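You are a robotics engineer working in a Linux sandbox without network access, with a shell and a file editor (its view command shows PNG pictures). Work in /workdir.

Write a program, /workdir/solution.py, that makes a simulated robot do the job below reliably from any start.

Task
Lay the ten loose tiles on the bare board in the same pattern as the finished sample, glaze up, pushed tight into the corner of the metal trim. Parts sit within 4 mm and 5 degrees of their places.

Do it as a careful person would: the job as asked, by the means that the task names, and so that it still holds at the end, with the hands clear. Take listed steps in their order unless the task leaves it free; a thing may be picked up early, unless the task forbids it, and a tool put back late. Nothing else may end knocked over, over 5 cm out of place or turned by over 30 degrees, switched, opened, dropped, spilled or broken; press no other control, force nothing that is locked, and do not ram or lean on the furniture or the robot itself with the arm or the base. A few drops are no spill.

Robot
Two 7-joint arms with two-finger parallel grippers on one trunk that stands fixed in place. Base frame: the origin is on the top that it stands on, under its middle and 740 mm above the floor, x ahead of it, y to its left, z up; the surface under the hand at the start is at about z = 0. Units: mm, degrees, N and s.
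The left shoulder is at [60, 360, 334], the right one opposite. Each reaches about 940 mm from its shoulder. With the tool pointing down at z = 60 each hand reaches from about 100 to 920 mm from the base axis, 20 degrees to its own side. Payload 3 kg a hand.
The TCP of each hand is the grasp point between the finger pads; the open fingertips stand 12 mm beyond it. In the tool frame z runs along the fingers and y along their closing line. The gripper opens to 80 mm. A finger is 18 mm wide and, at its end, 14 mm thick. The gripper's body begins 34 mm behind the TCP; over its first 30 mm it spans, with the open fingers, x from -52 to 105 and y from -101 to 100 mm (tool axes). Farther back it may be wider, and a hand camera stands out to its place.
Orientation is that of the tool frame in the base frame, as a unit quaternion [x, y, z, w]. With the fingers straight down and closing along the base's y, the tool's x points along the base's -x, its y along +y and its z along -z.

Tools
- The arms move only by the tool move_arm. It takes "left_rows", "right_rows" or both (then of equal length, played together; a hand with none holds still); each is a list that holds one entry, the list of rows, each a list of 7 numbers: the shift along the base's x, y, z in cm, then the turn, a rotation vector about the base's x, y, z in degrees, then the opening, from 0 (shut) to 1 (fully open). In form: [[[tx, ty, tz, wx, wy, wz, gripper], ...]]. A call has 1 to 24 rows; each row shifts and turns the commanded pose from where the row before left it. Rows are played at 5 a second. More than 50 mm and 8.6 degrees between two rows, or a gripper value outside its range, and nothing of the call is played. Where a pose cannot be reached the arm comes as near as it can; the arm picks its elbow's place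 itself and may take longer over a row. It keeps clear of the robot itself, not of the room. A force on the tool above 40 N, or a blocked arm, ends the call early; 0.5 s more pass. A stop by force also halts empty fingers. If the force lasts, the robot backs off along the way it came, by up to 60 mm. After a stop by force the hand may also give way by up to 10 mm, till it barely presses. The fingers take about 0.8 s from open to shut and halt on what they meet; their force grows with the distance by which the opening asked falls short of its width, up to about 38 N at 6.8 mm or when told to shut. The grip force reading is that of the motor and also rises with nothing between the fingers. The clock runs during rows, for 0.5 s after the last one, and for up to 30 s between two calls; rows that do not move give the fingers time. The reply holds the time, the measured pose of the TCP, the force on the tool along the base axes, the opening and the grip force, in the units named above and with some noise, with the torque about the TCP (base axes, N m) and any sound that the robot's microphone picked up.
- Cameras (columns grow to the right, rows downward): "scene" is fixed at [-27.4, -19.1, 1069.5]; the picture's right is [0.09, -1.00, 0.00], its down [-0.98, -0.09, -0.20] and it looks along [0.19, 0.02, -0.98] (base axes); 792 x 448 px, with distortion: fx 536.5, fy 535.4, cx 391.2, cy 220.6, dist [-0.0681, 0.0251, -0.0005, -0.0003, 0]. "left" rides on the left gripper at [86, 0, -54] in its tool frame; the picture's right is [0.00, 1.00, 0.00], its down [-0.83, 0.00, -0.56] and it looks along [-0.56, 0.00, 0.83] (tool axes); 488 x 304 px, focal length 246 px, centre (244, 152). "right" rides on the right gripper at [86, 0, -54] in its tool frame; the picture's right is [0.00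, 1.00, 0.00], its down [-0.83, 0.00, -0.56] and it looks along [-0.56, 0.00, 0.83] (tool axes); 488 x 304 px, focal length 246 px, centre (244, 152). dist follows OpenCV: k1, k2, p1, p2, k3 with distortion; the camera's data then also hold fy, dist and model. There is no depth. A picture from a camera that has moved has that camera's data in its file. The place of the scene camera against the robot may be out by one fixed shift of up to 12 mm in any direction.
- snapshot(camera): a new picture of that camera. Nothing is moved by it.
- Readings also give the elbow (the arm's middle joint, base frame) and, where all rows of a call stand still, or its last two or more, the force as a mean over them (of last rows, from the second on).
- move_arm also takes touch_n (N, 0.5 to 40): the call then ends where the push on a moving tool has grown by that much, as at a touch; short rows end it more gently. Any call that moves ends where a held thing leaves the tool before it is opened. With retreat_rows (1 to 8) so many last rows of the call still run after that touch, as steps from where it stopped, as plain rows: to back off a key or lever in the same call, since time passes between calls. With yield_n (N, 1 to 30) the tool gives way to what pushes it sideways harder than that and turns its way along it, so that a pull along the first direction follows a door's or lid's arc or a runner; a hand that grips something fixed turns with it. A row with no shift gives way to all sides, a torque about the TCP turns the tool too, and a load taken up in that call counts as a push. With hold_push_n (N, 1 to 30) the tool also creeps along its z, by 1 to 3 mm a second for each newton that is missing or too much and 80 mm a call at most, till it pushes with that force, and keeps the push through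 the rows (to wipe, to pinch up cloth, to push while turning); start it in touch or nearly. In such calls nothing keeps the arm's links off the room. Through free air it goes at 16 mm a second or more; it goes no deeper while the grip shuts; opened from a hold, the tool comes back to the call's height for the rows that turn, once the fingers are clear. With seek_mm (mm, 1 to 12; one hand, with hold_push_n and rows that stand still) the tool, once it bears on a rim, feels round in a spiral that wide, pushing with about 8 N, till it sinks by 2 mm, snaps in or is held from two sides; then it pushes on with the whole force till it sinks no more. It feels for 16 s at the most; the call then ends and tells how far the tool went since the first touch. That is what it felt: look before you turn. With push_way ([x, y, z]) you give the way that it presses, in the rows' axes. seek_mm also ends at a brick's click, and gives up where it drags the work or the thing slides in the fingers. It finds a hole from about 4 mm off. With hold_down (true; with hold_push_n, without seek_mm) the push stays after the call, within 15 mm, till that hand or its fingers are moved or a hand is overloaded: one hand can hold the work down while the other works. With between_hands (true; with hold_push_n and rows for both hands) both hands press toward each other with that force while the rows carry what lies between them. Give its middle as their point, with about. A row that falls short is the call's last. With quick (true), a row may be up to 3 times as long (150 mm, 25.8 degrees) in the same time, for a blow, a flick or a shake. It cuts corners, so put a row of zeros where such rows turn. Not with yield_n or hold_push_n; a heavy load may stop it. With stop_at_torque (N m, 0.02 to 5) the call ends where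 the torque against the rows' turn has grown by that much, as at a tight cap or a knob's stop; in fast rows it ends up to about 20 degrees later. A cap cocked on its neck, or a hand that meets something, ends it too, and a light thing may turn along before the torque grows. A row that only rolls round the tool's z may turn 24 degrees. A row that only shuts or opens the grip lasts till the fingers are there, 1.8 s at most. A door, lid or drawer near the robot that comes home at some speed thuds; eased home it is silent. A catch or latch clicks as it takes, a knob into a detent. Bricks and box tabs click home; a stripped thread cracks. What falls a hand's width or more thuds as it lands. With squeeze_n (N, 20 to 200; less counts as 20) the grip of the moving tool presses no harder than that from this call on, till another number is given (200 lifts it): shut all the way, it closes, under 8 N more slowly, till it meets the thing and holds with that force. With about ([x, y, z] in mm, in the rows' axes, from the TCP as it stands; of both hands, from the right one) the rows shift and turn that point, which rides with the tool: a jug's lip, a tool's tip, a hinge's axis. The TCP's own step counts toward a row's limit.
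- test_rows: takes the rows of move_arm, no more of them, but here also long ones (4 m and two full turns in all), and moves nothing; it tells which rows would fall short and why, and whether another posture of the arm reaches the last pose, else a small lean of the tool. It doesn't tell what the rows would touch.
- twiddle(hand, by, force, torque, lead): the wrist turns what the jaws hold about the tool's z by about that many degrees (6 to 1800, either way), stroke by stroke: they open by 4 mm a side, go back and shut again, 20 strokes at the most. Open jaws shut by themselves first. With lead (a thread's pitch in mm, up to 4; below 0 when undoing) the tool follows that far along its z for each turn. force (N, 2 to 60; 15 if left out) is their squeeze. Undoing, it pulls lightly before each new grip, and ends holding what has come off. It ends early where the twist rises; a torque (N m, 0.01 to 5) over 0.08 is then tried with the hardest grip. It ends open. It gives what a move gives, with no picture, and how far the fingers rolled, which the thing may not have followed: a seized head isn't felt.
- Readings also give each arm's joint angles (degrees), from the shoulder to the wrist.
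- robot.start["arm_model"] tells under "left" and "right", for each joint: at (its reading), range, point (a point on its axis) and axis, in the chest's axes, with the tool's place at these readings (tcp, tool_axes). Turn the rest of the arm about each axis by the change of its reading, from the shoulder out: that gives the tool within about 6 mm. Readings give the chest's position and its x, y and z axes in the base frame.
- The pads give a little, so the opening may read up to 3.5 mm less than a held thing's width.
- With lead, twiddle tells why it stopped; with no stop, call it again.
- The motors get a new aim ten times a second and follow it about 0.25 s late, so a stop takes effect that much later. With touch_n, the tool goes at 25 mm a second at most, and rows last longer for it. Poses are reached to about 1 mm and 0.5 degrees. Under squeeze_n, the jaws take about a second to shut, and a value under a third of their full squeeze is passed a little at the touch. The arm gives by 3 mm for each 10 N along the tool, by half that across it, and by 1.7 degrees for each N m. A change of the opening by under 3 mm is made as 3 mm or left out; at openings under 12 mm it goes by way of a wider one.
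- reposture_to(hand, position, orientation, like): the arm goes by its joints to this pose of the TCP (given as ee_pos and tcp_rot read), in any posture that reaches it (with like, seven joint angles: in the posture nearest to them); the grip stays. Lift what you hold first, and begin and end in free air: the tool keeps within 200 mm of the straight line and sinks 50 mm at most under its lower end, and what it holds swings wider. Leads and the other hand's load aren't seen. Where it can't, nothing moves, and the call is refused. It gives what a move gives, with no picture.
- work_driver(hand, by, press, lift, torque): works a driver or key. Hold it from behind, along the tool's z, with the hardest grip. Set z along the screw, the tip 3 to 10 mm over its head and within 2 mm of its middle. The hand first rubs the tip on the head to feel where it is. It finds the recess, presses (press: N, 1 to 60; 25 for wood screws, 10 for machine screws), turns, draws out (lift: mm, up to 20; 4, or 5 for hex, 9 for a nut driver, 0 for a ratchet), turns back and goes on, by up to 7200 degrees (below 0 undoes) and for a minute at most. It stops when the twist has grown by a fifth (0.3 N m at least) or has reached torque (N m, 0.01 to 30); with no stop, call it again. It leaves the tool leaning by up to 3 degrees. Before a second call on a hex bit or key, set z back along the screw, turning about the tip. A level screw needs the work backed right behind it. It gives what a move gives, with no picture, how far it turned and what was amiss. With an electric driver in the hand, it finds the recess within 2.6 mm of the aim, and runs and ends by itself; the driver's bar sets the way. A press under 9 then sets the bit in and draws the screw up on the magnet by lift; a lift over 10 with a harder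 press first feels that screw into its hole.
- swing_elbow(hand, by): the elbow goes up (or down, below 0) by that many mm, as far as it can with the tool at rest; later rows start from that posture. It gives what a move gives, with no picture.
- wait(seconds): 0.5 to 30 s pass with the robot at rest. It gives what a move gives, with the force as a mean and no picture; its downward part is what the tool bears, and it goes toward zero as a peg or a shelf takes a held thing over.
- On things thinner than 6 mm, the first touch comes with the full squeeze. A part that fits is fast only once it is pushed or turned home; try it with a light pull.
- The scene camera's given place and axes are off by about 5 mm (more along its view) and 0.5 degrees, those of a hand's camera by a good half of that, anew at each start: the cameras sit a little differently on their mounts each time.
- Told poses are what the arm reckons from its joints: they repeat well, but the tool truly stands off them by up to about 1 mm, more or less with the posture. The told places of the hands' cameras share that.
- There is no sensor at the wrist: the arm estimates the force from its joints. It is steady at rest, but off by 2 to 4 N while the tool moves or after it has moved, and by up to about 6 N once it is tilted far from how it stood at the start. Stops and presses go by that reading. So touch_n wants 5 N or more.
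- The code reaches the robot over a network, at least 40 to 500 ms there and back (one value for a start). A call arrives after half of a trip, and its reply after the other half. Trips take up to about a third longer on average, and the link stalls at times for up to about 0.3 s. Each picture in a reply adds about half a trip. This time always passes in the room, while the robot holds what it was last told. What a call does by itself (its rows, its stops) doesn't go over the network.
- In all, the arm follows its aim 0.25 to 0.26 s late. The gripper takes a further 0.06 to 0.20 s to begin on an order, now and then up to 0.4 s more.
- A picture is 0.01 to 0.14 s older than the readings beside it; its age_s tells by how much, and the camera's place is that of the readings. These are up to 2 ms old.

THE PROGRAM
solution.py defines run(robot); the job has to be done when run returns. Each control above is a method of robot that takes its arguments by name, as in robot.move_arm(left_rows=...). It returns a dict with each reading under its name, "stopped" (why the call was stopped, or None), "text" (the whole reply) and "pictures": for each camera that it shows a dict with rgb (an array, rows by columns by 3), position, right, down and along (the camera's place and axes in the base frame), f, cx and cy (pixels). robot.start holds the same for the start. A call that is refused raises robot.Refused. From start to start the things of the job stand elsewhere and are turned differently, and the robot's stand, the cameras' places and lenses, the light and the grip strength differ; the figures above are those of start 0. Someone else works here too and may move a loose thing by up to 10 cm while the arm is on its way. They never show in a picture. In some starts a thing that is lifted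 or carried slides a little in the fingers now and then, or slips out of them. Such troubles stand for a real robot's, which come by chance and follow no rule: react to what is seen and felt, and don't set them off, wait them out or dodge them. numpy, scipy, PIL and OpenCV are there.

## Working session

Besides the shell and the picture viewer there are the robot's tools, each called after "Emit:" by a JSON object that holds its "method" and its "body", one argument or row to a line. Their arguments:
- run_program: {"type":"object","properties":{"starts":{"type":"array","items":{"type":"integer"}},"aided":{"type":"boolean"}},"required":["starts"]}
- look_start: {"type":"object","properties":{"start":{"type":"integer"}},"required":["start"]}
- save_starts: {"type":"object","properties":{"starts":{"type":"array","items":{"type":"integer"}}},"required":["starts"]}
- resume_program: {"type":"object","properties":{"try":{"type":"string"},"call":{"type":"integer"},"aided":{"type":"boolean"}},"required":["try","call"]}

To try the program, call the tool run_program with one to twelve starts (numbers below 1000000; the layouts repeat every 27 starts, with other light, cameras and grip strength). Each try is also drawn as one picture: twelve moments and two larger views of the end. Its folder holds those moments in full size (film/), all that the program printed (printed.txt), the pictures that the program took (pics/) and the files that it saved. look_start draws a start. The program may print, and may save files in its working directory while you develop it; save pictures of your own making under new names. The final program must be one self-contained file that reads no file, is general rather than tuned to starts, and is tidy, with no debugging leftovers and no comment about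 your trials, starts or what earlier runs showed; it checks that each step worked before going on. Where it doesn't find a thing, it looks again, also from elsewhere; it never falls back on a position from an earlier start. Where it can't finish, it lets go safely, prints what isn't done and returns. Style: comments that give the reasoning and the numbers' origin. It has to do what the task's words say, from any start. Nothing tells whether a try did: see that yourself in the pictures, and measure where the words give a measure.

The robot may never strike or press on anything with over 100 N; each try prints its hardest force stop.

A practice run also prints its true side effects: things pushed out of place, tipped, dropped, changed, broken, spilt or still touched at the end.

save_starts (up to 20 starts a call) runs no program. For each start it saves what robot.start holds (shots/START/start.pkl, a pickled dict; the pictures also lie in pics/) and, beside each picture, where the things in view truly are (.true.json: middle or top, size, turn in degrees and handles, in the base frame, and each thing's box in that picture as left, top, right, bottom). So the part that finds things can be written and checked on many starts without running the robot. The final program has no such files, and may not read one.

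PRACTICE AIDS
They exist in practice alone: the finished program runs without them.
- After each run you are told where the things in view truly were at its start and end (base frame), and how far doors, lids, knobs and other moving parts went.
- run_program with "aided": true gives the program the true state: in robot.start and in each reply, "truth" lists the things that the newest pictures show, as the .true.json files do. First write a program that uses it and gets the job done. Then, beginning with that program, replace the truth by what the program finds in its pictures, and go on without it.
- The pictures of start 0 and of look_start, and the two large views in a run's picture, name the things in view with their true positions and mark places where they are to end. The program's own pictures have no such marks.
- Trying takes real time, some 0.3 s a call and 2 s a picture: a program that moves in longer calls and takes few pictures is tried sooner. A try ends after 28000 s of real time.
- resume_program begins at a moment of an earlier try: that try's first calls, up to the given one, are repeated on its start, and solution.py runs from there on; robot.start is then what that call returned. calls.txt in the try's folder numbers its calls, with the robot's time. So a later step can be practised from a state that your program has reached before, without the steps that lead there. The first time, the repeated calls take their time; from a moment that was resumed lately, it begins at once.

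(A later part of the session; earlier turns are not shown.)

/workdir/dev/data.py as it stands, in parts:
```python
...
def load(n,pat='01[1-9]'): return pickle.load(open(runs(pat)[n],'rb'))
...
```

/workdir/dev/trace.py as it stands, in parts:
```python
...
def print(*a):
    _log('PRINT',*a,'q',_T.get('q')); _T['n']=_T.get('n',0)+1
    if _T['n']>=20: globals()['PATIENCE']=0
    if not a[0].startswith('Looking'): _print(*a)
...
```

```bash
cd /workdir && cat src/40_see.py src/45_find.py
```

```text
# ---------------------------------------------------------------------------------------------
# Pictures
# ---------------------------------------------------------------------------------------------

# A colour is (log red/green, log blue/green, log green); shadows change the last number alone.
# Shades are given relative to the table's wood in the same picture, which takes out the camera's
# cast and exposure. The glazes are set a little pale, as the lamps' sheen makes them.
WOOD = np.array([0.22, -0.35, 4.7])
SHADES = {"yellow": (0.05, -0.50, 0.05), "blue": (-0.42, 0.55, -0.35), "green": (-0.46, 0.06, -0.15),
          "white": (-0.13, 0.21, 0.35), "grey": (-0.14, 0.22, -0.40), "wood": (0, 0, 0)}
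SHADE = {name: index for index, name in enumerate([*SHADES, "other", "unseen"])}


def log_colours(rgb):
    red, green, blue = np.moveaxis(np.log(rgb + 4), -1, 0)      # 4: the grain in the dark
    return np.stack([red - green, blue - green, green], -1)


def hidden_by_boxes(eye, points, boxes):
    """Whether a box hides each point from the eye. Shrunk by a hair, none hides its own edges."""
    hidden = np.zeros(points.shape[:-1], bool)
    for pose, half in boxes:
        start, rays = (eye - pose[:3, 3]) @ pose[:3, :3], (points - eye) @ pose[:3, :3] + 1e-9
        a, b = (half - 0.05 - start) / rays, (0.05 - half - start) / rays
        hidden |= np.maximum(np.minimum(a, b).max(-1), 0) < np.minimum(np.maximum(a, b).min(-1), 1)
    return hidden


class View:
    """A hand camera's picture, with the shade of each pixel. Where the robot is, it is unseen."""

    def __init__(self, picture, arm, robot_balls):
        self.arm, self.tool, self.width = arm, arm.pose, arm.width
        self.focal, self.centre = picture["f"], np.array([picture["cx"], picture["cy"]]) - 0.5
        self.rgb = np.asarray(picture["rgb"], np.float32)
        self.shades = self.sort_colours()
        self.shades[self.robot_mask(robot_balls)] = SHADE["unseen"]

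    def sort_colours(self):
        colours = log_colours(cv2.GaussianBlur(self.rgb, (0, 0), 0.7))
        # Casts go to about 0.15 and exposures to about 0.3; the floor is much darker.
        wooden = (length((colours - WOOD)[..., :2]) < 0.22) & (np.abs(colours - WOOD)[..., 2] < 0.6)
        if wooden.mean() > 0.1:
            self.arm.woods.append(np.median(colours[wooden], axis=0))
        self.wood = np.median(self.arm.woods or [WOOD], axis=0)
        distances = [length((colours - self.wood - shade) * (1, 1, 0.15))
                     for shade in SHADES.values()]
        return np.argmin(distances + [np.full_like(distances[0], 0.45)], axis=0)

    def robot_mask(self, robot_balls):
        finger = np.array([(0, 7, 3, 13), (0, 12, -9, 14), (0, 19, -20, 17), (0, 24, -32, 20)])
        finger = finger + (0, self.width / 2, 0, 0)
        camera = inverse(self.pose)[None]
        balls = np.vstack([carry_balls(camera @ self.tool, finger * (1, side, 1, 1))[0]
                           for side in (1, -1)] + [carry_balls(camera, robot_balls)[0]])
        rows, columns = self.shades.shape
        pixels = np.dstack(np.meshgrid(np.arange(1.5, columns, 4), np.arange(1.5, rows, 4)))
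        rays = np.dstack([pixels - self.centre, np.full(pixels.shape[:2], self.focal)])
        along = np.maximum(rays @ balls[:, :3].T / length(rays)[..., None], 0)
        covered = (length(balls[:, :3]) ** 2 - along ** 2 < balls[:, 3] ** 2).any(-1)
        mask = cv2.resize(covered.astype(np.uint8), (columns, rows)) > 0
        return np.pad(mask[3:-3, 3:-3], 3, constant_values=True)

    @property
    def pose(self):
        return self.tool @ self.arm.mount

    def project(self, points):
        local = apply(inverse(self.pose), points)
        return self.centre + self.focal * local[..., :2] / np.maximum(local[..., 2:], 1e-3)

    def shades_at(self, points, solids=()):
        limits = np.subtract(self.shades.shape[::-1], 1)
        pixels = np.clip(self.project(points), 0, limits).round().astype(int)
        shades = self.shades[pixels[..., 1], pixels[..., 0]]
        seen = shades != SHADE["unseen"]
        seen[seen] = ~hidden_by_boxes(self.pose[:3, 3], points[seen], solids)
        return np.where(seen, shades, SHADE["unseen"])

    def pick(self, image, pixels):
        """Values of an image at a two-dimensional array of pixels."""
        pixels = np.clip(pixels, -10, 10000).astype(np.float32)
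        return cv2.remap(image, pixels, None, cv2.INTER_LINEAR, borderMode=cv2.BORDER_REPLICATE)


# ---------------------------------------------------------------------------------------------
# Measuring a thing by its edges
# ---------------------------------------------------------------------------------------------

FLAT, FREE = [0, 1, 5], [0, 1, 2, 3, 4, 5]      # which numbers of a nudge may change


class Pad:
    """A finger's black pad as its hand's camera sees it: a mark that is fixed to the tool."""

    # Tip, flank, heel and back edge, measured with cameras that were calibrated on the board.
    LINES = np.array([[(7, 2, 10.3), (7, 10, 10.3)], [(7, 10.6, 8), (7, 10.6, -3)],
                      [(6, 9.7, -5), (-7, 9.7, -5)], [(-8, 8, -6.6), (-8, 1, -6.6)]])

    def __init__(self, view, side):
        self.pose, self.side = view.tool @ shift(y=side * view.width / 2), side

    def edges(self):
        lines = self.LINES * (1, self.side, 1)
        points = np.linspace(lines[:, 0], lines[:, 1], 5)
        return np.stack([points[:-1], points[1:]], 2).reshape(-1, 2, 3)


class Scan:
    """How sharply the picture changes across each piece of a thing's edges, at each offset.

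    reach is (mm, degrees): how far the thing may be from where it is believed to be.
    """

    STEP = 0.5                                  # pixels

    def __init__(self, view, thing, solids, reach):
        self.reach = reach
        edges = thing.edges()
        ends = view.project(apply(thing.pose, edges))
        seen = length(ends[:, 1] - ends[:, 0]) > 2
        if not isinstance(thing, Pad):
            shades = view.shades_at(apply(thing.pose, edges.mean(1)), solids + thing.solids())
            seen &= shades != SHADE["unseen"]
        middles, ends = edges.mean(1)[seen], ends[seen]
        self.count = len(ends)
        if not self.count:
            return
        along = ends[:, 1] - ends[:, 0]
        across = along[:, ::-1] * (-1, 1) / length(along)[:, None]

        # Pixels that each piece moves across itself for a nudge of the thing or of the camera.
        relative = inverse(view.pose) @ thing.pose
        local = apply(relative, middles)
        depth = local[:, 2:]
        slope = np.c_[across, -(across * local[:, :2] / depth).sum(1)] * view.focal / depth
        own = slope @ relative[:3, :3]
        self.by_thing = np.c_[own, np.radians(np.cross(middles, own))]
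        self.by_camera = -np.c_[slope, np.radians(np.cross(local, slope))]
        spin = np.radians(np.cross(middles - middles.mean(0), own))[:, 2]
        self.by_search = np.c_[own[:, :2] * reach[0], spin * reach[1]]

        self.span = int((np.abs(self.by_search).sum(1).max() + 6) / self.STEP)
        offsets = np.arange(-self.span, self.span + 1) * self.STEP
        lines = ends[:, None, 0] + across[:, None] * offsets[:, None]
        profiles = np.mean([view.pick(view.rgb, lines + along[:, None] * part)
                            for part in np.linspace(0.1, 0.9, 9)], 0)
        self.sharpness = length(ndimage.gaussian_filter1d(profiles, 1.4, 1, order=1))
        # A change of hue counts more than one of brightness, which may be a shadow's edge.
        change = ndimage.gaussian_filter1d(log_colours(profiles), 1.6, 1, order=1) / self.STEP
        contrast = length(change * (2, 2, 1))
        self.votes = contrast ** 2 / (contrast ** 2 + 0.08 ** 2)

    def match(self):
        """Offset and weight of each piece, after a search for the flat shift that suits all."""
        counts = np.clip(np.abs(self.by_search).max(0), 1, (16, 16, 8)).astype(int) * 2 + 1
        tries = np.stack(np.meshgrid(*(np.linspace(-1, 1, n) for n in counts)), -1).reshape(-1, 3)
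        columns = np.rint(self.by_search @ tries.T / self.STEP).astype(int) + self.span
        rows = np.arange(self.count)[:, None]
        best = (self.votes[rows, columns].mean(0) - 0.02 * length(tries)).argmax()
        near = np.arange(-5, 6)
        window = columns[:, best, None] + near
        before, here, after = (self.sharpness[rows, window + step] for step in (-1, 0, 1))
        peaks = (here > before) & (here >= after)
        choice = (here * peaks * np.exp(-(near / 4) ** 2)).argmax(1)[:, None]
        between = (after - before) / np.maximum(2 * (2 * here - before - after), 1e-6)
        offsets = (window + between * peaks - self.span)[rows, choice] * self.STEP
        return offsets[:, 0], (self.votes[rows, window] * peaks)[rows, choice][:, 0]


def fit(views, things, solids, reach=(8, 6), free=FLAT, arms=()):
    """Moves the things, and the cameras of the given arms, until the edges suit the pictures.

    Returns for each thing the share of its visible edges that was found.
    """
    sizes = [len(free)] * len(things) + [6] * len(arms)
    starts = np.cumsum([0] + sizes)
    # What isn't seen stays as it is: things are held weakly, cameras by their stated tolerance.
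    # The pads alone are too close to tell a camera's turn from its shift.
    camera_hold = np.repeat((0.2, 2 if things else 100), 3)
    hold = np.concatenate([np.full(starts[len(things)], 0.02)] + [camera_hold] * len(arms))
    for span in (reach, np.divide(reach, 3), (0.3, 0.3)):
        slopes, found, owners = [np.empty((0, starts[-1]))], [np.empty((2, 0))], []
        for view in views:
            pads = [Pad(view, side) for side in (1, -1) if view.arm in arms]
            for index, thing in enumerate(things + pads):
                scan = Scan(view, thing, solids(), span)
                if scan.count < 5:
                    continue
                slope = np.zeros((scan.count, starts[-1]))
                if thing in things:
                    slope[:, starts[index]:starts[index + 1]] = scan.by_thing[:, free]
                if view.arm in arms:
                    first = starts[len(things) + arms.index(view.arm)]
                    slope[:, first:first + 6] = scan.by_camera
                slopes.append(slope)
                found.append(scan.match())
                owners += [index] * scan.count
        slopes, (offsets, votes) = np.vstack(slopes), np.hstack(found)
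        weights = votes
        for tolerance in (4, 2, 1, 0.7, 0.7):   # pixels; strays count less and less
            step = np.linalg.solve(slopes.T * weights @ slopes + np.diag(hold ** 2),
                                   slopes.T * weights @ offsets)
            misses = offsets - slopes @ step
            weights = votes / (1 + (misses / tolerance) ** 2)
        steps = np.split(step, starts[1:-1])
        for thing, part in zip(things, steps):
            thing.pose = thing.pose @ nudge(np.eye(6)[:, free] @ part)
        for arm, part in zip(arms, steps[len(things):]):
            arm.mount = arm.mount @ nudge(part)
    hits = (votes > 0.2) & (np.abs(misses) < 1.5)
    return [hits[np.equal(owners, index)].sum() / max(owners.count(index), 1)
            for index in range(len(things))]


# ---------------------------------------------------------------------------------------------
# Finding things in a set of pictures
# ---------------------------------------------------------------------------------------------

SEEN = 0.7                       # share of a tile's edges: it shows about 0.9, a look-alike 0.4


def shares(views, points, solids=()):
    """For each shade, the share of the pictures that show it at each point: (shades, ...)."""
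    shades = np.array([view.shades_at(points, solids) for view in views], np.uint8)
    counts = np.array([(shades == shade).sum(0) for shade in range(SHADE["unseen"])], np.float32)
    return counts / np.maximum(counts.sum(0), 1)


def level_grid(step, z):
    """Points of a level plane over all that the arms reach."""
    axes = np.arange(-150, 950, step), np.arange(-1200, 1200, step), [z]
    return np.stack(np.meshgrid(*axes, indexing="ij"), -1)[:, :, 0]


class Plan:
    """The pictures laid together as a plan of the table at one height."""

    STEP = 3.0

    def __init__(self, views, z, solids):
        self.points = level_grid(self.STEP, z)
        self.shares = dict(zip(SHADE, shares(views, self.points, solids)))
        self.covered = sum(self.shares.values()) - self.shares["wood"]

    def table(self):
        """The outline round the largest stretch of wood."""
        patches, _ = ndimage.label(ndimage.binary_opening(self.shares["wood"] > 0.6, iterations=5))
        if not patches.any():
            raise Trouble("the table wasn't found")
        largest = patches == np.bincount(patches[patches > 0]).argmax()
        return cv2.convexHull(self.points[largest][:, :2].astype(np.float32))

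    def within(self, outline):
        corners = ((outline - self.points[0, 0, :2]) / self.STEP)[..., ::-1].astype(np.int32)
        return cv2.fillConvexPoly(np.zeros(self.points.shape[:2], np.uint8), corners, 1) > 0

    def rectangles(self, inside, around, half, least):
        """(score, pose) of rectangles filled by one map and not lined by another, best first."""
        rim = 12
        count = int(length(half + rim) / self.STEP)
        offsets = np.dstack(np.mgrid[-count:count + 1, -count:count + 1]) * self.STEP
        yaws = np.arange(0, 90 if half[0] == half[1] else 180, 5)
        scores = []
        for yaw in yaws:
            beyond = (np.abs(offsets @ turn("z", yaw)[:2, :2]) - half).max(-1)
            body, lining = beyond < -1, (beyond > 1) & (beyond < rim)
            scores.append(cv2.filter2D(inside, -1, body / body.sum())
                          - cv2.filter2D(around, -1, lining / lining.sum()))
        best, turns = np.max(scores, 0), yaws[np.argmax(scores, 0)]
        peaks = (best > least) & (best == ndimage.maximum_filter(best, int(2 * half[1] / self.STEP)))
        found = [(score, flat_pose(*point[:2], yaw))
                 for score, point, yaw in zip(best[peaks], self.points[peaks], turns[peaks])]
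        return sorted(found, key=lambda pair: -pair[0])


def cell_points(spread):
    """Points on the sample's face, in its frame: (row, column, point, xyz)."""
    middles = (np.arange(CELLS) - (CELLS - 1) / 2) * PITCH
    return np.array([[[(x + dx, y + dy, 0) for dx in spread for dy in spread]
                      for y in middles] for x in middles])


def glazes(views, points, solids=()):
    """The shares of the four glazes alone. On the sample, which lies in shade, white looks grey."""
    seen = shares(views, points, solids)
    seen[SHADE["white"]] += seen[SHADE["grey"]]
    return seen[:len(TILE_CELLS)]


def find_easel(views):
    """Where all pictures agree that each cell of a leaning face has one glaze."""
    rows = apply(FACE_ON_EASEL, cell_points([0]))[:, :, 0]
    step, yaws = 8, np.arange(-60, 61, 6)
    scores = np.zeros((len(yaws), len(TILE_CELLS), *level_grid(step, 0).shape[:2]))
    for cells in rows:
        glazed = shares(views, level_grid(step, cells[0, 2]))[:len(TILE_CELLS)]
        even = ndimage.uniform_filter(glazed, (0, 3, 3))
        for score, yaw in zip(scores, yaws):
            for offset in apply(turn("z", yaw), cells)[:, :2]:
                score += np.roll(even, -np.rint(offset / step).astype(int), (1, 2)) / CELLS ** 2
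    scores = np.minimum(scores, 0.4).sum(1)     # a face of one colour, such as a sign, isn't it
    index, *place = np.unravel_index(scores.argmax(), scores.shape)
    pose = flat_pose(*level_grid(step, 0)[tuple(place)][:2], yaws[index])
    points = apply(FACE_ON_EASEL, cell_points([-22, 0, 22]))
    for step in (4, 1.5):
        tries = [pose @ flat_pose(step * x, step * y, step * yaw / 2)
                 for x, y, yaw in itertools.product(range(-4, 5), repeat=3)]
        glazed = glazes(views, np.array([apply(each, points) for each in tries]))
        scores = glazed.mean(-1).max(0).mean((1, 2))
        pose = tries[scores.argmax()]
    if scores.max() < 0.6:
        raise Trouble("the sample wasn't found")
    return Easel(pose, glazed[:, scores.argmax()].mean(-1).argmax(0))


def easel_has_moved(views, easel):
    """Whether much of the sample's face should be in the pictures, yet shows other shades."""
    points = apply(easel.pose @ FACE_ON_EASEL, cell_points([-14, 14]))
    shown = shares(views, points, easel.solids()).sum(0).mean()
    right = np.choose(easel.shades, glazes(views, points, easel.solids()).mean(-1)).mean()
    return shown > 0.3 and right < 0.6 * shown


def trim_turn(views, middle, distance):
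    """Which way a board's frame is turned about its middle, told by the two bright strips."""
    strip = np.linspace((-distance, -90, 0), (-distance, 90, 0), 19)[:, None] + np.outer((-2, 0, 2), (1, 0, 0))
    glints = []
    for quarter in range(4):
        points = apply(middle @ turn("z", 90 * quarter), strip)
        found = []
        for view in views:
            # Blue tells the metal best from both the dark board and the orange wood.
            blue = np.log(view.pick(view.rgb, view.project(points))[..., 2] + 4).max(1)
            found += list(blue[view.shades_at(points[:, 1]) != SHADE["unseen"]] - view.wood[1:].sum())
        glints.append(np.mean(found) if found else -1)
    return 90 * np.argmax(glints + np.roll(glints, -1))


def pairings(cells, colours):
    """All ways to cover the cells with tiles of their colours, each tile as a list of cells."""
    if not cells:
        yield []
        return
    first = row, column = min(cells)
    shapes = ([[first]] if TILE_CELLS[colours[first]] == 1
              else [[first, (row + 1, column)], [first, (row, column + 1)]])
    for shape in shapes:
        if all(cell in cells and colours[cell] == colours[first] for cell in shape):
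            yield from ([shape] + rest for rest in pairings(cells - set(shape), colours))


def read_pattern(views, easel):
    """The sample's tiles in the frame of a board, pushed tight, in an order fit for laying."""
    face = easel.pose @ FACE_ON_EASEL
    face = face @ turn("z", trim_turn(views, face, (CELLS * PITCH + TRIM_WIDTH) / 2))
    glazed = glazes(views, apply(face, cell_points([-14, 0, 14]))).mean(-1)
    colours = {cell: list(TILE_CELLS)[index] for cell, index in np.ndenumerate(glazed.argmax(0))}
    ways = list(pairings(set(colours), colours))
    if glazed.max(0).min() < 0.5 or not ways:
        raise Trouble("the sample's pattern couldn't be read")

    def tile_of(shape, corner):
        tile = Tile(colours[shape[0]], turn("z", 90 * (shape[-1][1] - shape[0][1])))
        return tile.at(shift(*(corner - tile.corners().min(0)[:2]), BOARD_TOP) @ tile.pose)

    def joints_seen(way):
        board = face @ shift(-CELLS * PITCH / 2, -CELLS * PITCH / 2, -BOARD_TOP - TILE_HEIGHT)
        tiles = [tile_of(shape, np.multiply(shape[0], PITCH) + JOINT / 2) for shape in way]
        return sum(fit(views, [tile.at(board @ tile.pose) for tile in tiles], list, (2, 2)))

    shapes = max(ways, key=joints_seen) if len(ways) > 1 else ways[0]
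    # A tile is due once all between it and the two strips are laid; it comes to rest on those.
    places, ends = [], {}
    while shapes:
        before = [[[tuple(cell - step) for cell in np.array(shape) if tuple(cell - step) not in shape
                    and min(cell - step) >= 0] for step in np.eye(2, dtype=int)] for shape in shapes]
        index = next(i for i, sides in enumerate(before) if set(sides[0] + sides[1]) <= set(ends))
        corner = [max([ends[cell][axis] for cell in side], default=0)
                  for axis, side in enumerate(before[index])]
        places.append(tile_of(shapes[index], corner))
        ends.update(dict.fromkeys(shapes.pop(index), places[-1].corners().max(0)))
    return places


def find_board(views, scene):
    """A square of the board's size that isn't wood, with wood round it and a board's edges."""
    plan = Plan(views, BOARD_TOP, scene.easel.solids())
    covered = plan.covered * plan.within(scene.table)
    for _, middle in plan.rectangles(covered, plan.covered, BOARD_MIDDLE[:2, 3] + TRIM_WIDTH, 0.5)[:3]:
        yaw = trim_turn(views, middle @ shift(z=TRIM_TOP), BOARD_INSIDE / 2)
        board = Board(middle @ turn("z", yaw) @ inverse(BOARD_MIDDLE))
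        if fit(views, [board], scene.easel.solids)[0] > 0.6:
            return board
    raise Trouble("the board wasn't found")


def in_sight(views, thing, solids):
    """Whether two pictures show most of a thing. One can't tell a height, nor white from glare."""
    points = apply(thing.pose, thing.edges().mean(1))
    solids = solids + thing.solids()
    alone = [~hidden_by_boxes(view.pose[:3, 3], points, thing.solids()) for view in views]
    seen = [view.shades_at(points, solids) != SHADE["unseen"] for view in views]
    return sum(part.sum() > 0.6 * whole.sum() for part, whole in zip(seen, alone)) > 1


def fit_tile(views, tile, scene):
    """Fits a loose tile, letting it lean where something could hold it up. Tells how well."""
    solids = scene.solids([tile])
    askew = tile.at(tile.pose)
    found = fit(views, [tile], lambda: solids)[0] * tile.rests(solids + scene.clutter)
    if box_gaps(tile.flat(0).balls(), solids + scene.clutter).min() > 4:
        return found
    leaning = [fit(views, [askew], lambda: solids, free=FREE)[0] - 0.1 for _ in range(2)][-1]
    if leaning < found:
        return found
    tile.pose = askew.pose
    return leaning * askew.is_askew()       # if not askew, it was tried at the wrong level


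def find_tiles(views, scene, levels=(0,)):
    """Adds the missing tiles to the scene: what has their shade and edges, surest first."""
    rated, solids = [], scene.solids()
    for level in levels if views and scene.missing() else ():
        plan = Plan(views, level + TILE_RIM, solids)
        for colour in set(scene.missing()):
            known = [tile.boxes(8)[0] for tile in scene.laid + scene.loose if tile.colour == colour]
            glazed = plan.shares[colour] * plan.within(scene.table)
            around = glazed if level else (glazed + plan.covered) / 2
            for score, pose in plan.rectangles(glazed, around, Tile(colour, None).half, 0.25)[:6]:
                tile = Tile(colour, shift(z=level) @ pose)
                found = fit_tile(views, tile, scene)
                # Right over tiles of its colour, it is more likely those seen once more.
                echo = np.mean(box_gaps(tile.at(shift(z=-TILE_HEIGHT) @ tile.pose).balls(), known) < -5)
                if found > SEEN and in_sight(views, tile, solids):
                    rated.append((found + score - echo ** 2, tile))
    for rating, tile in sorted(rated, key=lambda pair: -pair[0]):
        if (rating > 1 and tile.colour in scene.missing()
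                and box_gaps(tile.balls(), scene.solids()).min() > -4):
            scene.loose.append(tile)


def find_clutter(views, scene, robot_balls):
    """Boxes round all else on the table, each as high as no picture shows wood through it."""
    step, solids = 6, scene.solids()

    def filled(points):
        seen = shares(views, points, solids)
        return (seen.sum(0) > 0) & (seen[SHADE["wood"]] < 0.3)

    ground = level_grid(step, 8)
    footprint = filled(ground)
    spots = as_balls(ground[footprint], 15)
    footprint[footprint] = ((box_gaps(spots, solids) > 0) & (ball_gaps(spots[:, None], robot_balls[None]) > 15)
                            & (np.array([scene.inside_table(spot) for spot in spots]) > 25))
    patches, count = ndimage.label(footprint, np.ones((3, 3)))
    boxes = []
    for patch in range(1, count + 1):
        points = top = ground[patches == patch]
        if len(points) >= 6:
            height = 8
            while len(top) and height < TALLEST:
                height += 10
                top = top[filled(top * (1, 1, 0) + (0, 0, height))]
            overhang = max(0, height - 80) / 2  # what is tall may be wider than its foot
            boxes.append(box(np.eye(4), (*points.min(0)[:2], 0), (*points.max(0)[:2], height),
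                             step + overhang + TALL_MARGIN, TALL_MARGIN))
    return boxes
```

```bash
cd /workdir && cat runs/023_start205/printed.txt; tail -3 runs/023_start205/calls.txt; ls runs/023_start205/film; ls runs/023_start205/pics | tail -5; ls runs | tail -20; du -sh runs; df -h . | tail -1; cat tmp/w1.py | head -40
```

```text
All tiles lie tight in the sample's pattern.
489 930.6 s reposture_to
490 930.8 s snapshot
491 934.8 s reposture_to
00_0s.png
01_23s.png
02_71s.png
03_129s.png
04_164s.png
05_232s.png
06_293s.png
07_402s.png
08_501s.png
09_640s.png
10_881s.png
11_935s.png
534_left.png
536_left.json
536_left.png
539_left.json
539_left.png
020_start195
020_start196
020_start197
020_start198
020_start199
020_start200
021_start194
022_start194
023_start194
023_start201
023_start202
023_start203
023_start204
023_start205
023_start206
023_start207
023_start208
023_start210
023_start212
023_start213
3.9G	runs
/dev/vda        252G  5.4G   76G   7% /
import sys; sys.path.insert(0,'dev')
from data import *
import numpy as np, time
S=source()
class R: pass
def mkjob(n,pat,tag):
    d=load(n,pat); l=[l for l in d['log'] if int(l['tag'])>=tag][0]; mkview(S,d,l); r=R(); r.start=d['start']; J=S.Job(r); J.scene.__dict__.update(mkscene(S,l).__dict__)
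    for a in J.body.arms: a.posture=l['Q'][a.name]; a.pose=a.tool_at(a.posture)
    J.scene.places=places
    return J
PL=[('yellow',25.5,25.5,0),('white',102.5,25.5,0),('white',51.5,76.5,0),('blue',25.5,127.5,0),('blue',25.5,178.5,0),('green',76.5,153.5,90),('green',128.5,102.5,90),('green',179.5,51.5,90),('yellow',179.5,128.5,0),('white',153.5,179.5,0)]
places=[S.Tile(c,S.flat_pose(x,y,a,S.BOARD_TOP)) for c,x,y,a in PL]
if __name__=='__main__':
    J=mkjob(136,'017',60); P=J.planner; home=J.scene.board.pose
    print([(p[:2,3].round().tolist(),(2*h).round().tolist()) for p,h in J.scene.tall_boxes()]); print(S.yaw_of(home))
    ds=[-300,-250,-200,-160,-120,-80,-50,-24,0,24,50,80,120,160,200,250,300]
    for b in [-80,-50,-24,0,24]:
        print(b,[round(float(P.laying_cost(home@S.shift(a,b),places)),1) for a in ds])
    for a in (-160,160):
      for laid in ([],places):
        print(a,len(laid),[(s:=P.board_push(J.scene.supposing(home@S.shift(x),laid,[]),0,np.sign(a)*40)) and round(s.cost,1) for x in range(-240,241,40)])
```

```bash
cd /workdir && python3 -c "
import pickle
d=pickle.load(open('runs/023_start194/data.pkl','rb'))
for t in d['log'][-1]['truth']: print(t)
"
```

```text
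{'name': 'bare backer board', 'centre': [283.0, 375.0, 12.0], 'size': [226.0, 226.0, 24.0], 'yaw': -90.0, 'tilt': 0, 'foot_top_z': [0.0, 24.0]}
{'name': 'yellow square tile', 'centre': [209.0, 347.0, 19.0], 'size': [51.0, 51.0, 12.0], 'yaw': 90.0, 'tilt': 0, 'foot_top_z': [13.0, 25.0]}
{'name': 'white oblong tile', 'centre': [234.0, 296.0, 19.0], 'size': [103.0, 51.0, 12.0], 'yaw': 1.0, 'tilt': 0, 'foot_top_z': [13.0, 25.0]}
{'name': 'white oblong tile', 'centre': [286.0, 452.0, 19.0], 'size': [103.0, 51.0, 12.0], 'yaw': -1.0, 'tilt': 0, 'foot_top_z': [13.0, 25.0]}
{'name': 'blue square tile', 'centre': [362.0, 297.0, 19.0], 'size': [51.0, 51.0, 12.0], 'yaw': -90.0, 'tilt': 0, 'foot_top_z': [13.0, 25.0]}
{'name': 'blue square tile', 'centre': [362.0, 348.0, 19.0], 'size': [51.0, 51.0, 12.0], 'yaw': -90.0, 'tilt': 0, 'foot_top_z': [13.0, 25.0]}
{'name': 'green oblong tile', 'centre': [209.0, 424.0, 19.0], 'size': [103.0, 51.0, 12.0], 'yaw': 90.0, 'tilt': 0, 'foot_top_z': [13.0, 25.0]}
{'name': 'green oblong tile', 'centre': [311.0, 323.0, 19.0], 'size': [103.0, 51.0, 12.0], 'yaw': 90.0, 'tilt': 0, 'foot_top_z': [13.0, 25.0]}
{'name': 'green oblong tile', 'centre': [260.0, 375.0, 19.0], 'size': [103.0, 51.0, 12.0], 'yaw': 90.0, 'tilt': 0, 'foot_top_z': [13.0, 25.0]}
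{'name': 'yellow square tile', 'centre': [363.0, 450.0, 19.0], 'size': [51.0, 51.0, 12.0], 'yaw': -1.0, 'tilt': 0, 'foot_top_z': [13.0, 25.0]}
{'name': 'white oblong tile', 'centre': [337.0, 400.0, 19.0], 'size': [103.0, 51.0, 12.0], 'yaw': 179.0, 'tilt': 0, 'foot_top_z': [13.0, 25.0]}
{'name': 'tile sample', 'centre': [555.0, 383.0, 127.0], 'size': [240.0, 200.0, 254.0], 'yaw': -96.0, 'tilt': 0, 'foot_top_z': [0.0, 254.0]}
```

```bash
cd /workdir && cat > dev/check.py <<'E'
"""final tile errors against nominal (26+52k) and tight places"""
import sys,glob,pickle,re,numpy as np
PL=[('yellow',25.5,25.5,0),('white',102.5,25.5,0),('white',51.5,76.5,0),('blue',25.5,127.5,0),('blue',25.5,178.5,0),('green',76.5,153.5,90),('green',128.5,102.5,90),('green',179.5,51.5,90),('yellow',179.5,128.5,0),('white',153.5,179.5,0)]
def rot(a): a=np.radians(a); return np.array([[np.cos(a),-np.sin(a)],[np.sin(a),np.cos(a)]])
def check(truth,verbose=False):
    b=next(t for t in truth if 'board' in t['name']); tiles=[t for t in truth if t['name'].endswith('tile')]
    best=None
    for dy in np.linspace(-.5,.5,11):
        yaw=b['yaw']-90+dy; rows=[]
        for c,x,y,a in PL:
            cand=[(rot(-yaw)@(np.array(t['centre'][:2])-b['centre'][:2])+105,t) for t in tiles if t['name'].startswith(c)]
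            if not cand: rows.append((99,99,99,99,99,99)); continue
            p,t=min(cand,key=lambda q:np.hypot(*(q[0]-(x,y))))
            nom=np.ceil(np.array([x,y])/26)*26; s=180 if c in('white','green') else 90
            rows.append((np.hypot(*(p-nom)),np.hypot(*(p-(x,y))),abs((t['yaw']-yaw-a+s/2)%s-s/2),t.get('tilt',0),*(p-(x,y))))
        rows=np.array(rows); sc=(rows[:,1]**2).sum()
        if best is None or sc<best[0]: best=sc,rows
    r=best[1]
    if verbose: print(np.round(r,1))
    return 'nominal %.1f tight %.1f twist %.1f tilt %.0f n=%d'%(*r.max(0)[:4],len(tiles))
if __name__=='__main__':
    for f in sorted(glob.glob(f'/workdir/runs/{sys.argv[1]}_start{sys.argv[2] if len(sys.argv)>2 else "*"}/data.pkl')):
        d=pickle.load(open(f,'rb')); t=d['log'][-1]['truth']
        b0=next((x for x in d['things'] if 'board' in x['name']),None); b1=next((x for x in t if 'board' in x['name']),None)
        print(f.split('/')[-2],b1 and check(t,len(sys.argv)>2),'board moved',b0 and b1 and np.round(np.subtract(b1['centre'],b0['centre'])[:2]),b0 and b1 and b1['yaw']-b0['yaw'])
E
python3 dev/check.py 023; python3 dev/check.py 020
```

```text
023_start194 nominal 5.3 tight 5.2 twist 1.5 tilt 0 n=10 board moved [ 0. -3.] 0.0
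023_start201 nominal 4.0 tight 1.1 twist 0.3 tilt 0 n=10 board moved [0. 0.] 0.0
023_start202 nominal 3.3 tight 3.5 twist 0.5 tilt 0 n=10 board moved [ 5. -5.] -1.0
023_start203 nominal 3.3 tight 1.0 twist 0.6 tilt 0 n=10 board moved [ 0. -1.] 0.0
023_start204 nominal 3.7 tight 1.3 twist 0.4 tilt 0 n=10 board moved [1. 0.] 0.0
023_start205 nominal 4.2 tight 1.4 twist 0.5 tilt 0 n=10 board moved [0. 2.] 0.0
023_start206 nominal 4.7 tight 1.2 twist 0.3 tilt 0 n=10 board moved [-2.  4.] -1.0
023_start207 nominal 3.8 tight 1.4 twist 0.1 tilt 0 n=10 board moved [0. 0.] 0.0
023_start208 nominal 3.9 tight 0.7 twist 0.5 tilt 0 n=10 board moved [2. 1.] 0.0
023_start210 nominal 4.9 tight 1.6 twist 0.7 tilt 0 n=10 board moved [7. 3.] 0.0
023_start212 nominal 3.3 tight 3.9 twist 0.5 tilt 0 n=10 board moved [ 1. -2.] 0.0
023_start213 nominal 3.6 tight 0.8 twist 0.6 tilt 0 n=10 board moved [ 4. -1.] -1.0
020_start162 nominal 4.2 tight 0.7 twist 0.0 tilt 0 n=10 board moved [0. 0.] 0.0
020_start190 nominal 3.4 tight 0.8 twist 0.0 tilt 0 n=10 board moved [ 5. -3.] 1.0
020_start191 nominal 3.9 tight 1.2 twist 0.2 tilt 0 n=10 board moved [ 3. -1.] 0.0
020_start192 nominal 3.7 tight 1.1 twist 0.1 tilt 0 n=10 board moved [0. 0.] 0.0
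020_start193 nominal 4.2 tight 0.7 twist 0.0 tilt 0 n=10 board moved [0. 0.] 0.0
020_start194 nominal 3.7 tight 0.9 twist 0.4 tilt 0 n=10 board moved [   3. -136.] 0.0
020_start195 nominal 4.2 tight 1.0 twist 0.5 tilt 0 n=10 board moved [1. 2.] 0.0
020_start196 nominal 3.6 tight 1.1 twist 0.2 tilt 0 n=10 board moved [-3.  1.] 0.0
020_start197 nominal 3.4 tight 2.1 twist 0.8 tilt 0 n=10 board moved [ 4. -6.] 0.0
020_start198 nominal 3.6 tight 0.8 twist 0.2 tilt 0 n=10 board moved [ 0. -1.] 0.0
020_start199 nominal 3.5 tight 2.3 twist 0.8 tilt 0 n=10 board moved [ 4. -3.] -1.0
020_start200 nominal 4.0 tight 1.3 twist 0.5 tilt 0 n=10 board moved [2. 0.] 1.0
```

```bash
cd /workdir; ls start0 start0/pics shots/0 shots/0/pics; cat shots/0/pics/*scene*.true.json | tr -d ' \n' | cut -c1-2500
```

```text
shots/0:
pics
start.pkl

shots/0/pics:
000_left.json
000_left.png
000_left.true.json
000_right.json
000_right.png
000_right.true.json
000_scene.json
000_scene.png
000_scene.true.json

start0:
pics

start0/pics:
000_left.json
000_left.png
000_right.json
000_right.png
000_scene.json
000_scene.png
{"time_s":0.0,"things":[{"name":"barebackerboard","centre":[283.0,-122.0,12.0],"size":[226.0,226.0,24.0],"yaw":-90.0,"tilt":0,"foot_top_z":[0.0,24.0],"box":[394,122,512,241]},{"name":"yellowsquaretile","centre":[309.0,-283.0,6.0],"size":[51.0,51.0,12.0],"yaw":7.0,"tilt":0,"foot_top_z":[0.0,12.0],"box":[517,164,545,190]},{"name":"whiteoblongtile","centre":[250.0,44.0,6.0],"size":[103.0,51.0,12.0],"yaw":-178.0,"tilt":0,"foot_top_z":[0.0,12.0],"box":[357,166,385,216]},{"name":"whiteoblongtile","centre":[253.0,-416.0,6.0],"size":[103.0,51.0,12.0],"yaw":-25.0,"tilt":0,"foot_top_z":[0.0,12.0],"box":[571,181,616,236]},{"name":"bluesquaretile","centre":[515.0,73.0,6.0],"size":[51.0,51.0,12.0],"yaw":127.0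,"tilt":0,"foot_top_z":[0.0,12.0],"box":[354,56,386,88]},{"name":"bluesquaretile","centre":[361.0,-430.0,6.0],"size":[51.0,51.0,12.0],"yaw":-9.0,"tilt":0,"foot_top_z":[0.0,12.0],"box":[586,144,615,174]},{"name":"greenoblongtile","centre":[343.0,307.0,6.0],"size":[103.0,51.0,12.0],"yaw":-42.0,"tilt":0,"foot_top_z":[0.0,12.0],"box":[223,113,277,163]},{"name":"greenoblongtile","centre":[193.0,-310.0,6.0],"size":[103.0,51.0,12.0],"yaw":16.0,"tilt":0,"foot_top_z":[0.0,12.0],"box":[523,205,560,260]},{"name":"greenoblongtile","centre":[145.0,171.0,6.0],"size":[103.0,51.0,12.0],"yaw":-64.0,"tilt":0,"foot_top_z":[0.0,12.0],"box":[275,215,332,256]},{"name":"yellowsquaretile","centre":[329.0,113.0,6.0],"size":[51.0,51.0,12.0],"yaw":87.0,"tilt":0,"foot_top_z":[0.0,12.0],"box":[327,138,356,165]},{"name":"whiteoblongtile","centre":[498.0,-375.0,6.0],"size":[103.0,51.0,12.0],"yaw":-128.0,"tilt":0,"foot_top_z":[0.0,12.0],"box":[549,73,602,121]},{"name":"tilesample","centre":[522.0,-115.0,127.0],"size":[240.0,200.0,254.0],"yaw":-90.0,"tilt":0,"foot_top_z":[0.0,254.0],"box":[397,-15,529,125]}]}
```

View /workdir/start0/pics/000_scene.png

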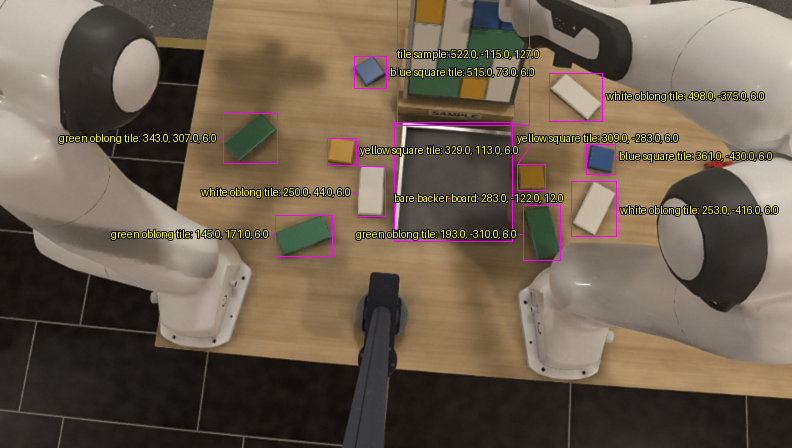

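View /workdir/runs/023_start194/film.png

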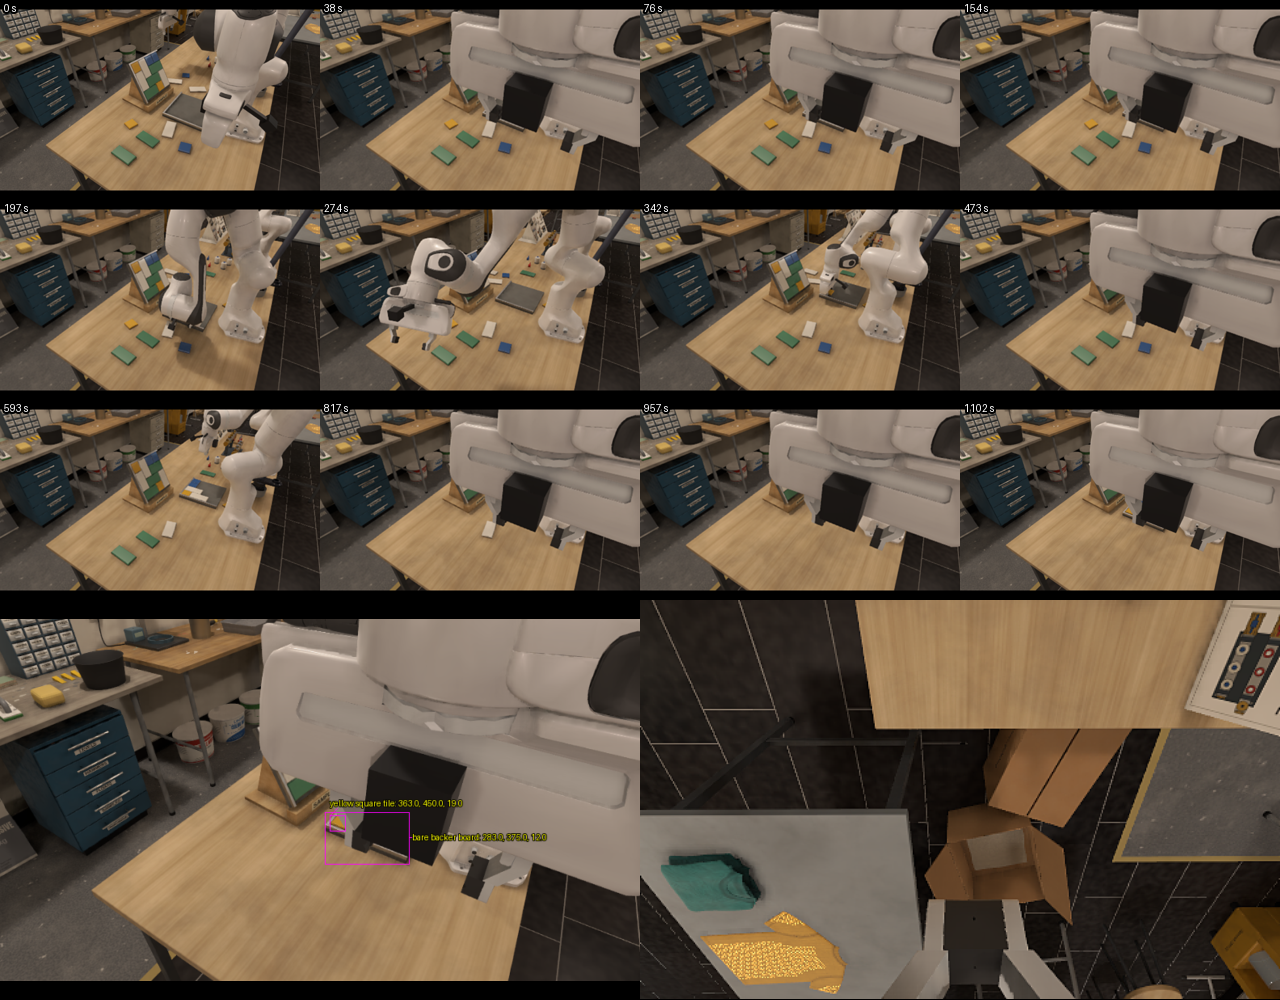

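```bash
cd /workdir && for s in 194 202 212; do python3 dev/check.py 023 $s; tail -12 runs/023_start$s/log.txt | cut -c1-260; done
cat > tmp/c1.py <<'E'
import sys,glob,pickle,numpy as np
sys.path.insert(0,'dev')
from check import *
R=[]
for f in sorted(glob.glob('runs/01[6-9]_*/data.pkl')+glob.glob('runs/02*/data.pkl')):
    d=pickle.load(open(f,'rb'))
    if not d['log']: continue
    truth=d['log'][-1]['truth'] or []
    b=next((t for t in truth if 'board' in t['name']),None); tiles=[t for t in truth if t['name'].endswith('tile')]
    if not b or len(tiles)<10: continue
    yaw=b['yaw']-90; rows=[]
    for c,x,y,a in PL:
        p=min([rot(-yaw)@(np.array(t['centre'][:2])-b['centre'][:2])+105 for t in tiles if t['name'].startswith(c)],key=lambda q:np.hypot(*(q-(x,y))))
        rows.append(p-(x,y))
    rows=np.array(rows)
    if np.abs(rows).max()<2: R.append(rows)
R=np.array(R); print(len(R))
for p,m,s in zip(PL,R.mean(0),R.std(0)): print(p,m.round(2),s.round(2))
E
python3 tmp/c1.py
```

```text
[[ 3.3  3.8  0.5  0.   0.2  3.8]
 [ 2.4  2.5  0.5  0.   0.2  2.5]
 [ 1.7  3.   0.5  0.  -0.3  3. ]
 [ 1.3  3.8  0.5  0.   0.3  3.8]
 [ 0.7  3.8  0.5  0.  -0.2  3.8]
 [ 1.6  3.3  0.5  0.   0.   3.3]
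 [ 2.3  2.7  0.5  0.  -0.5  2.7]
 [ 5.3  5.1  0.5  0.  -0.1  5.1]
 [ 4.9  5.2  0.5  0.  -0.7  5.1]
 [ 3.6  4.9  1.5  0.  -0.2  4.9]]
023_start194 nominal 5.3 tight 5.2 twist 1.5 tilt 0 n=10 board moved [ 0. -3.] 0.0
[596 1022s] inspect board [ 283.5  341.9 -179.6] q[0.82]  
[598 1024s] board_correction [-1.4  0.3] -0.6 q[0.73] 
[600 1027s] lower [282.9 213.6  15.1] off [-0.2  0.6 -0. ] dF [-0.6 -1.  -0.3]
[603 1033s] stroke r[284.  254.5  61.6  90.4   8. ]c0.1 F [ -0.6 -11.    0.1] 
[608 1045s] inspect board [282.8 370.9 179.7] q[0.82]  
[621 1070s] inspect board [283.4 372.1 179.3] q[0.92] [-0.4  2.7  0.6] [-0.3  1.3  0.5] [0.8 1.1 0.8] [-0.1  1.2  0.9] [0.5 2.2 1.7] [0.5 2.2 1.7] (2s)
[624 1074s] board_correction [-0.7  0.8] -0.4 q[0.83] 
[626 1077s] lower [361.2 251.1  26.7] off [ 0.2 -0.3  0.1] dF [1.2 0.3 0.2]
[629 1080s] stroke r[362.  257.7  71.7  -0.7   0. ]c0.3 F [-2.5 -1.1  0.6] 
[636 1091s] inspect board [283.6 372.  179.3] q[0.72] [-0.4  0.9  0.3] [-0.2  0.5  0.8] [1.1 1.8 1.1] [0.4 1.6 0.3] [0.5 2.4 1.9] [0.5 2.4 1.9] 
[640 1102s] PRINT All tiles lie tight in the sample's pattern. q [0.72]
[640 1102s] real 1503 cpu 217
[[ 1.6  2.1  0.5  0.   0.3  2. ]
 [ 1.9  2.2  0.5  0.   0.6  2.1]
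 [ 0.8  2.3  0.5  0.   0.4  2.3]
 [ 0.2  2.4  0.5  0.   0.3  2.4]
 [ 1.   2.5  0.5  0.   0.3  2.5]
 [ 1.5  3.5  0.5  0.   0.3  3.5]
 [ 2.1  2.3  0.5  0.  -0.4  2.3]
 [ 3.3  3.3  0.5  0.   0.7  3.2]
 [ 2.9  2.4  0.5  0.  -0.3  2.4]
 [ 1.9  2.7  0.5  0.   0.6  2.6]]
023_start202 nominal 3.3 tight 3.5 twist 0.5 tilt 0 n=10 board moved [ 5. -5.] -1.0
[642 1118s] inspect board [251.2 364.  175.4] q[0.73]  
[656 1147s] inspect board [251.6 364.2 175.2] q[0.94] [-0.4  2.7  0.5] [0.  0.5 0.5] [0.8 1.4 0.8] [-0.2  2.1  1.2] [0.2 2.3 1.8] [0.2 2.3 1.8] 
[664 1165s] board_correction [-0.1  1.2] 0.3 q[0.91] 
[666 1169s] lower [321.5 243.4  26.7] off [ 0.2 -0.2  0. ] dF [-0.5 -1.2  2. ]
[669 1172s] stroke r[322.3 249.5  71.7  85.2   0. ]c0.8 F [ 0.2 -2.8 -0.1] 
[685 1208s] inspect board [251.8 364.9 175.5] q[0.9] [-0.3  0.9  0.3] [0.  1.3 0.3] [0.8 1.7 0.5] [-0.   2.7  1.1] [0.7 2.9 1.5] [0.7 2.9 1.5] 
[692 1224s] board_correction [0.1 0.6] -0.1 q[0.86] 
[694 1228s] lower [194.4 247.4  28.6] off [ 0.1 -0.1  0.5] dF [-2.4 -0.4  1.2]
[697 1231s] stroke r[195.  255.5  73.6 175.5  15. ]c2.6 F [-0.3 -4.6 -0.3] 
[711 1256s] inspect board [251.7 365.  175.5] q[0.91] [-0.3  1.   0.5] [0.1 1.6 0.3] [1.3 0.6 0.8] [0.3 1.  0.9] [0.4 1.1 0.8] [0.4 1.1 0.8] 
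[712 1260s] PRINT All tiles lie tight in the sample's pattern. q [0.91]
[712 1260s] real 2161 cpu 453
[[ 2.3  2.8  0.5  0.   0.2  2.8]
 [ 2.4  2.5  0.5  0.   0.2  2.5]
 [ 1.7  3.   0.5  0.  -0.3  3. ]
 [ 1.8  3.9  0.5  0.  -0.7  3.8]
 [ 0.7  3.8  0.5  0.  -0.2  3.8]
 [ 1.6  3.3  0.5  0.   0.   3.3]
 [ 2.3  2.7  0.5  0.  -0.5  2.7]
 [ 3.   2.1  0.5  0.  -0.   2.1]
 [ 3.3  2.3  0.5  0.  -0.7  2.1]
 [ 2.7  1.9  0.5  0.  -0.2  1.9]]
023_start212 nominal 3.3 tight 3.9 twist 0.5 tilt 0 n=10 board moved [ 1. -2.] 0.0
[673 1309s] inspect board [284.2 372.3 179.9] q[0.84]  
[683 1327s] inspect board [284.  373.  179.4] q[0.91] [-0.1  2.5  0.4] [0.1 0.4 0.5] [1.1 1.4 0.4] [0.1 1.9 0.8] [0.8 2.2 1.7] [0.8 2.2 1.7] 
[691 1345s] board_correction [-0.   0.7] -0.1 q[0.9] 
[693 1349s] lower [362.3 257.3  26.7] off [ 0.2 -0.4  0.1] dF [-1.6  0.6  2. ]
[696 1352s] stroke r[362.5 263.7  71.7  89.4   0. ]c0.8 F [ 0.3 -1.5 -1.1] 
[703 1365s] inspect board [283.9 373.1 179.4] q[0.88] [-0.5  1.2  0.4] [0.  1.1 0.3] [1.2 1.7 0.5] [0.3 2.4 0.5] [0.7 2.9 1.8] [0.7 2.9 1.8] 
[705 1371s] board_correction [0.4 1.6] -0.0 q[0.83] 
[707 1374s] lower [233.9 252.9  26.7] off [ 0.1 -0.5  0.2] dF [-0.9 -0.3 -0.3]
[710 1378s] stroke r[233.6 260.1  71.7 179.4   0. ]c0.4 F [-0.1 -3.4  0.3] 
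[717 1389s] inspect board [284.1 373.7 179.2] q[0.86] [-0.8  1.3  0.8] [-0.   1.3  0.5] [ 1.6 -0.   0.5] [0.4 0.2 1. ] [0.6 0.8 0.8] [0.6 0.8 0.8] 
[721 1400s] PRINT All tiles lie tight in the sample's pattern. q [0.86]
[721 1400s] real 2214 cpu 443
25
('yellow', 25.5, 25.5, 0) [-0.19 -0.26] [0.65 0.51]
('white', 102.5, 25.5, 0) [-0.15 -0.27] [0.53 0.33]
('white', 51.5, 76.5, 0) [-0.45 -0.07] [0.46 0.49]
('blue', 25.5, 127.5, 0) [-0.07 -0.09] [0.43 0.49]
('blue', 25.5, 178.5, 0) [-0.13  0.16] [0.58 0.58]
('green', 76.5, 153.5, 90) [-0.01 -0.19] [0.58 0.52]
('green', 128.5, 102.5, 90) [-0.63 -0.36] [0.41 0.4 ]
('green', 179.5, 51.5, 90) [-0.17 -0.33] [0.54 0.5 ]
('yellow', 179.5, 128.5, 0) [-0.3  -0.57] [0.5  0.43]
('white', 153.5, 179.5, 0) [-0.05 -0.28] [0.68 0.44]
```

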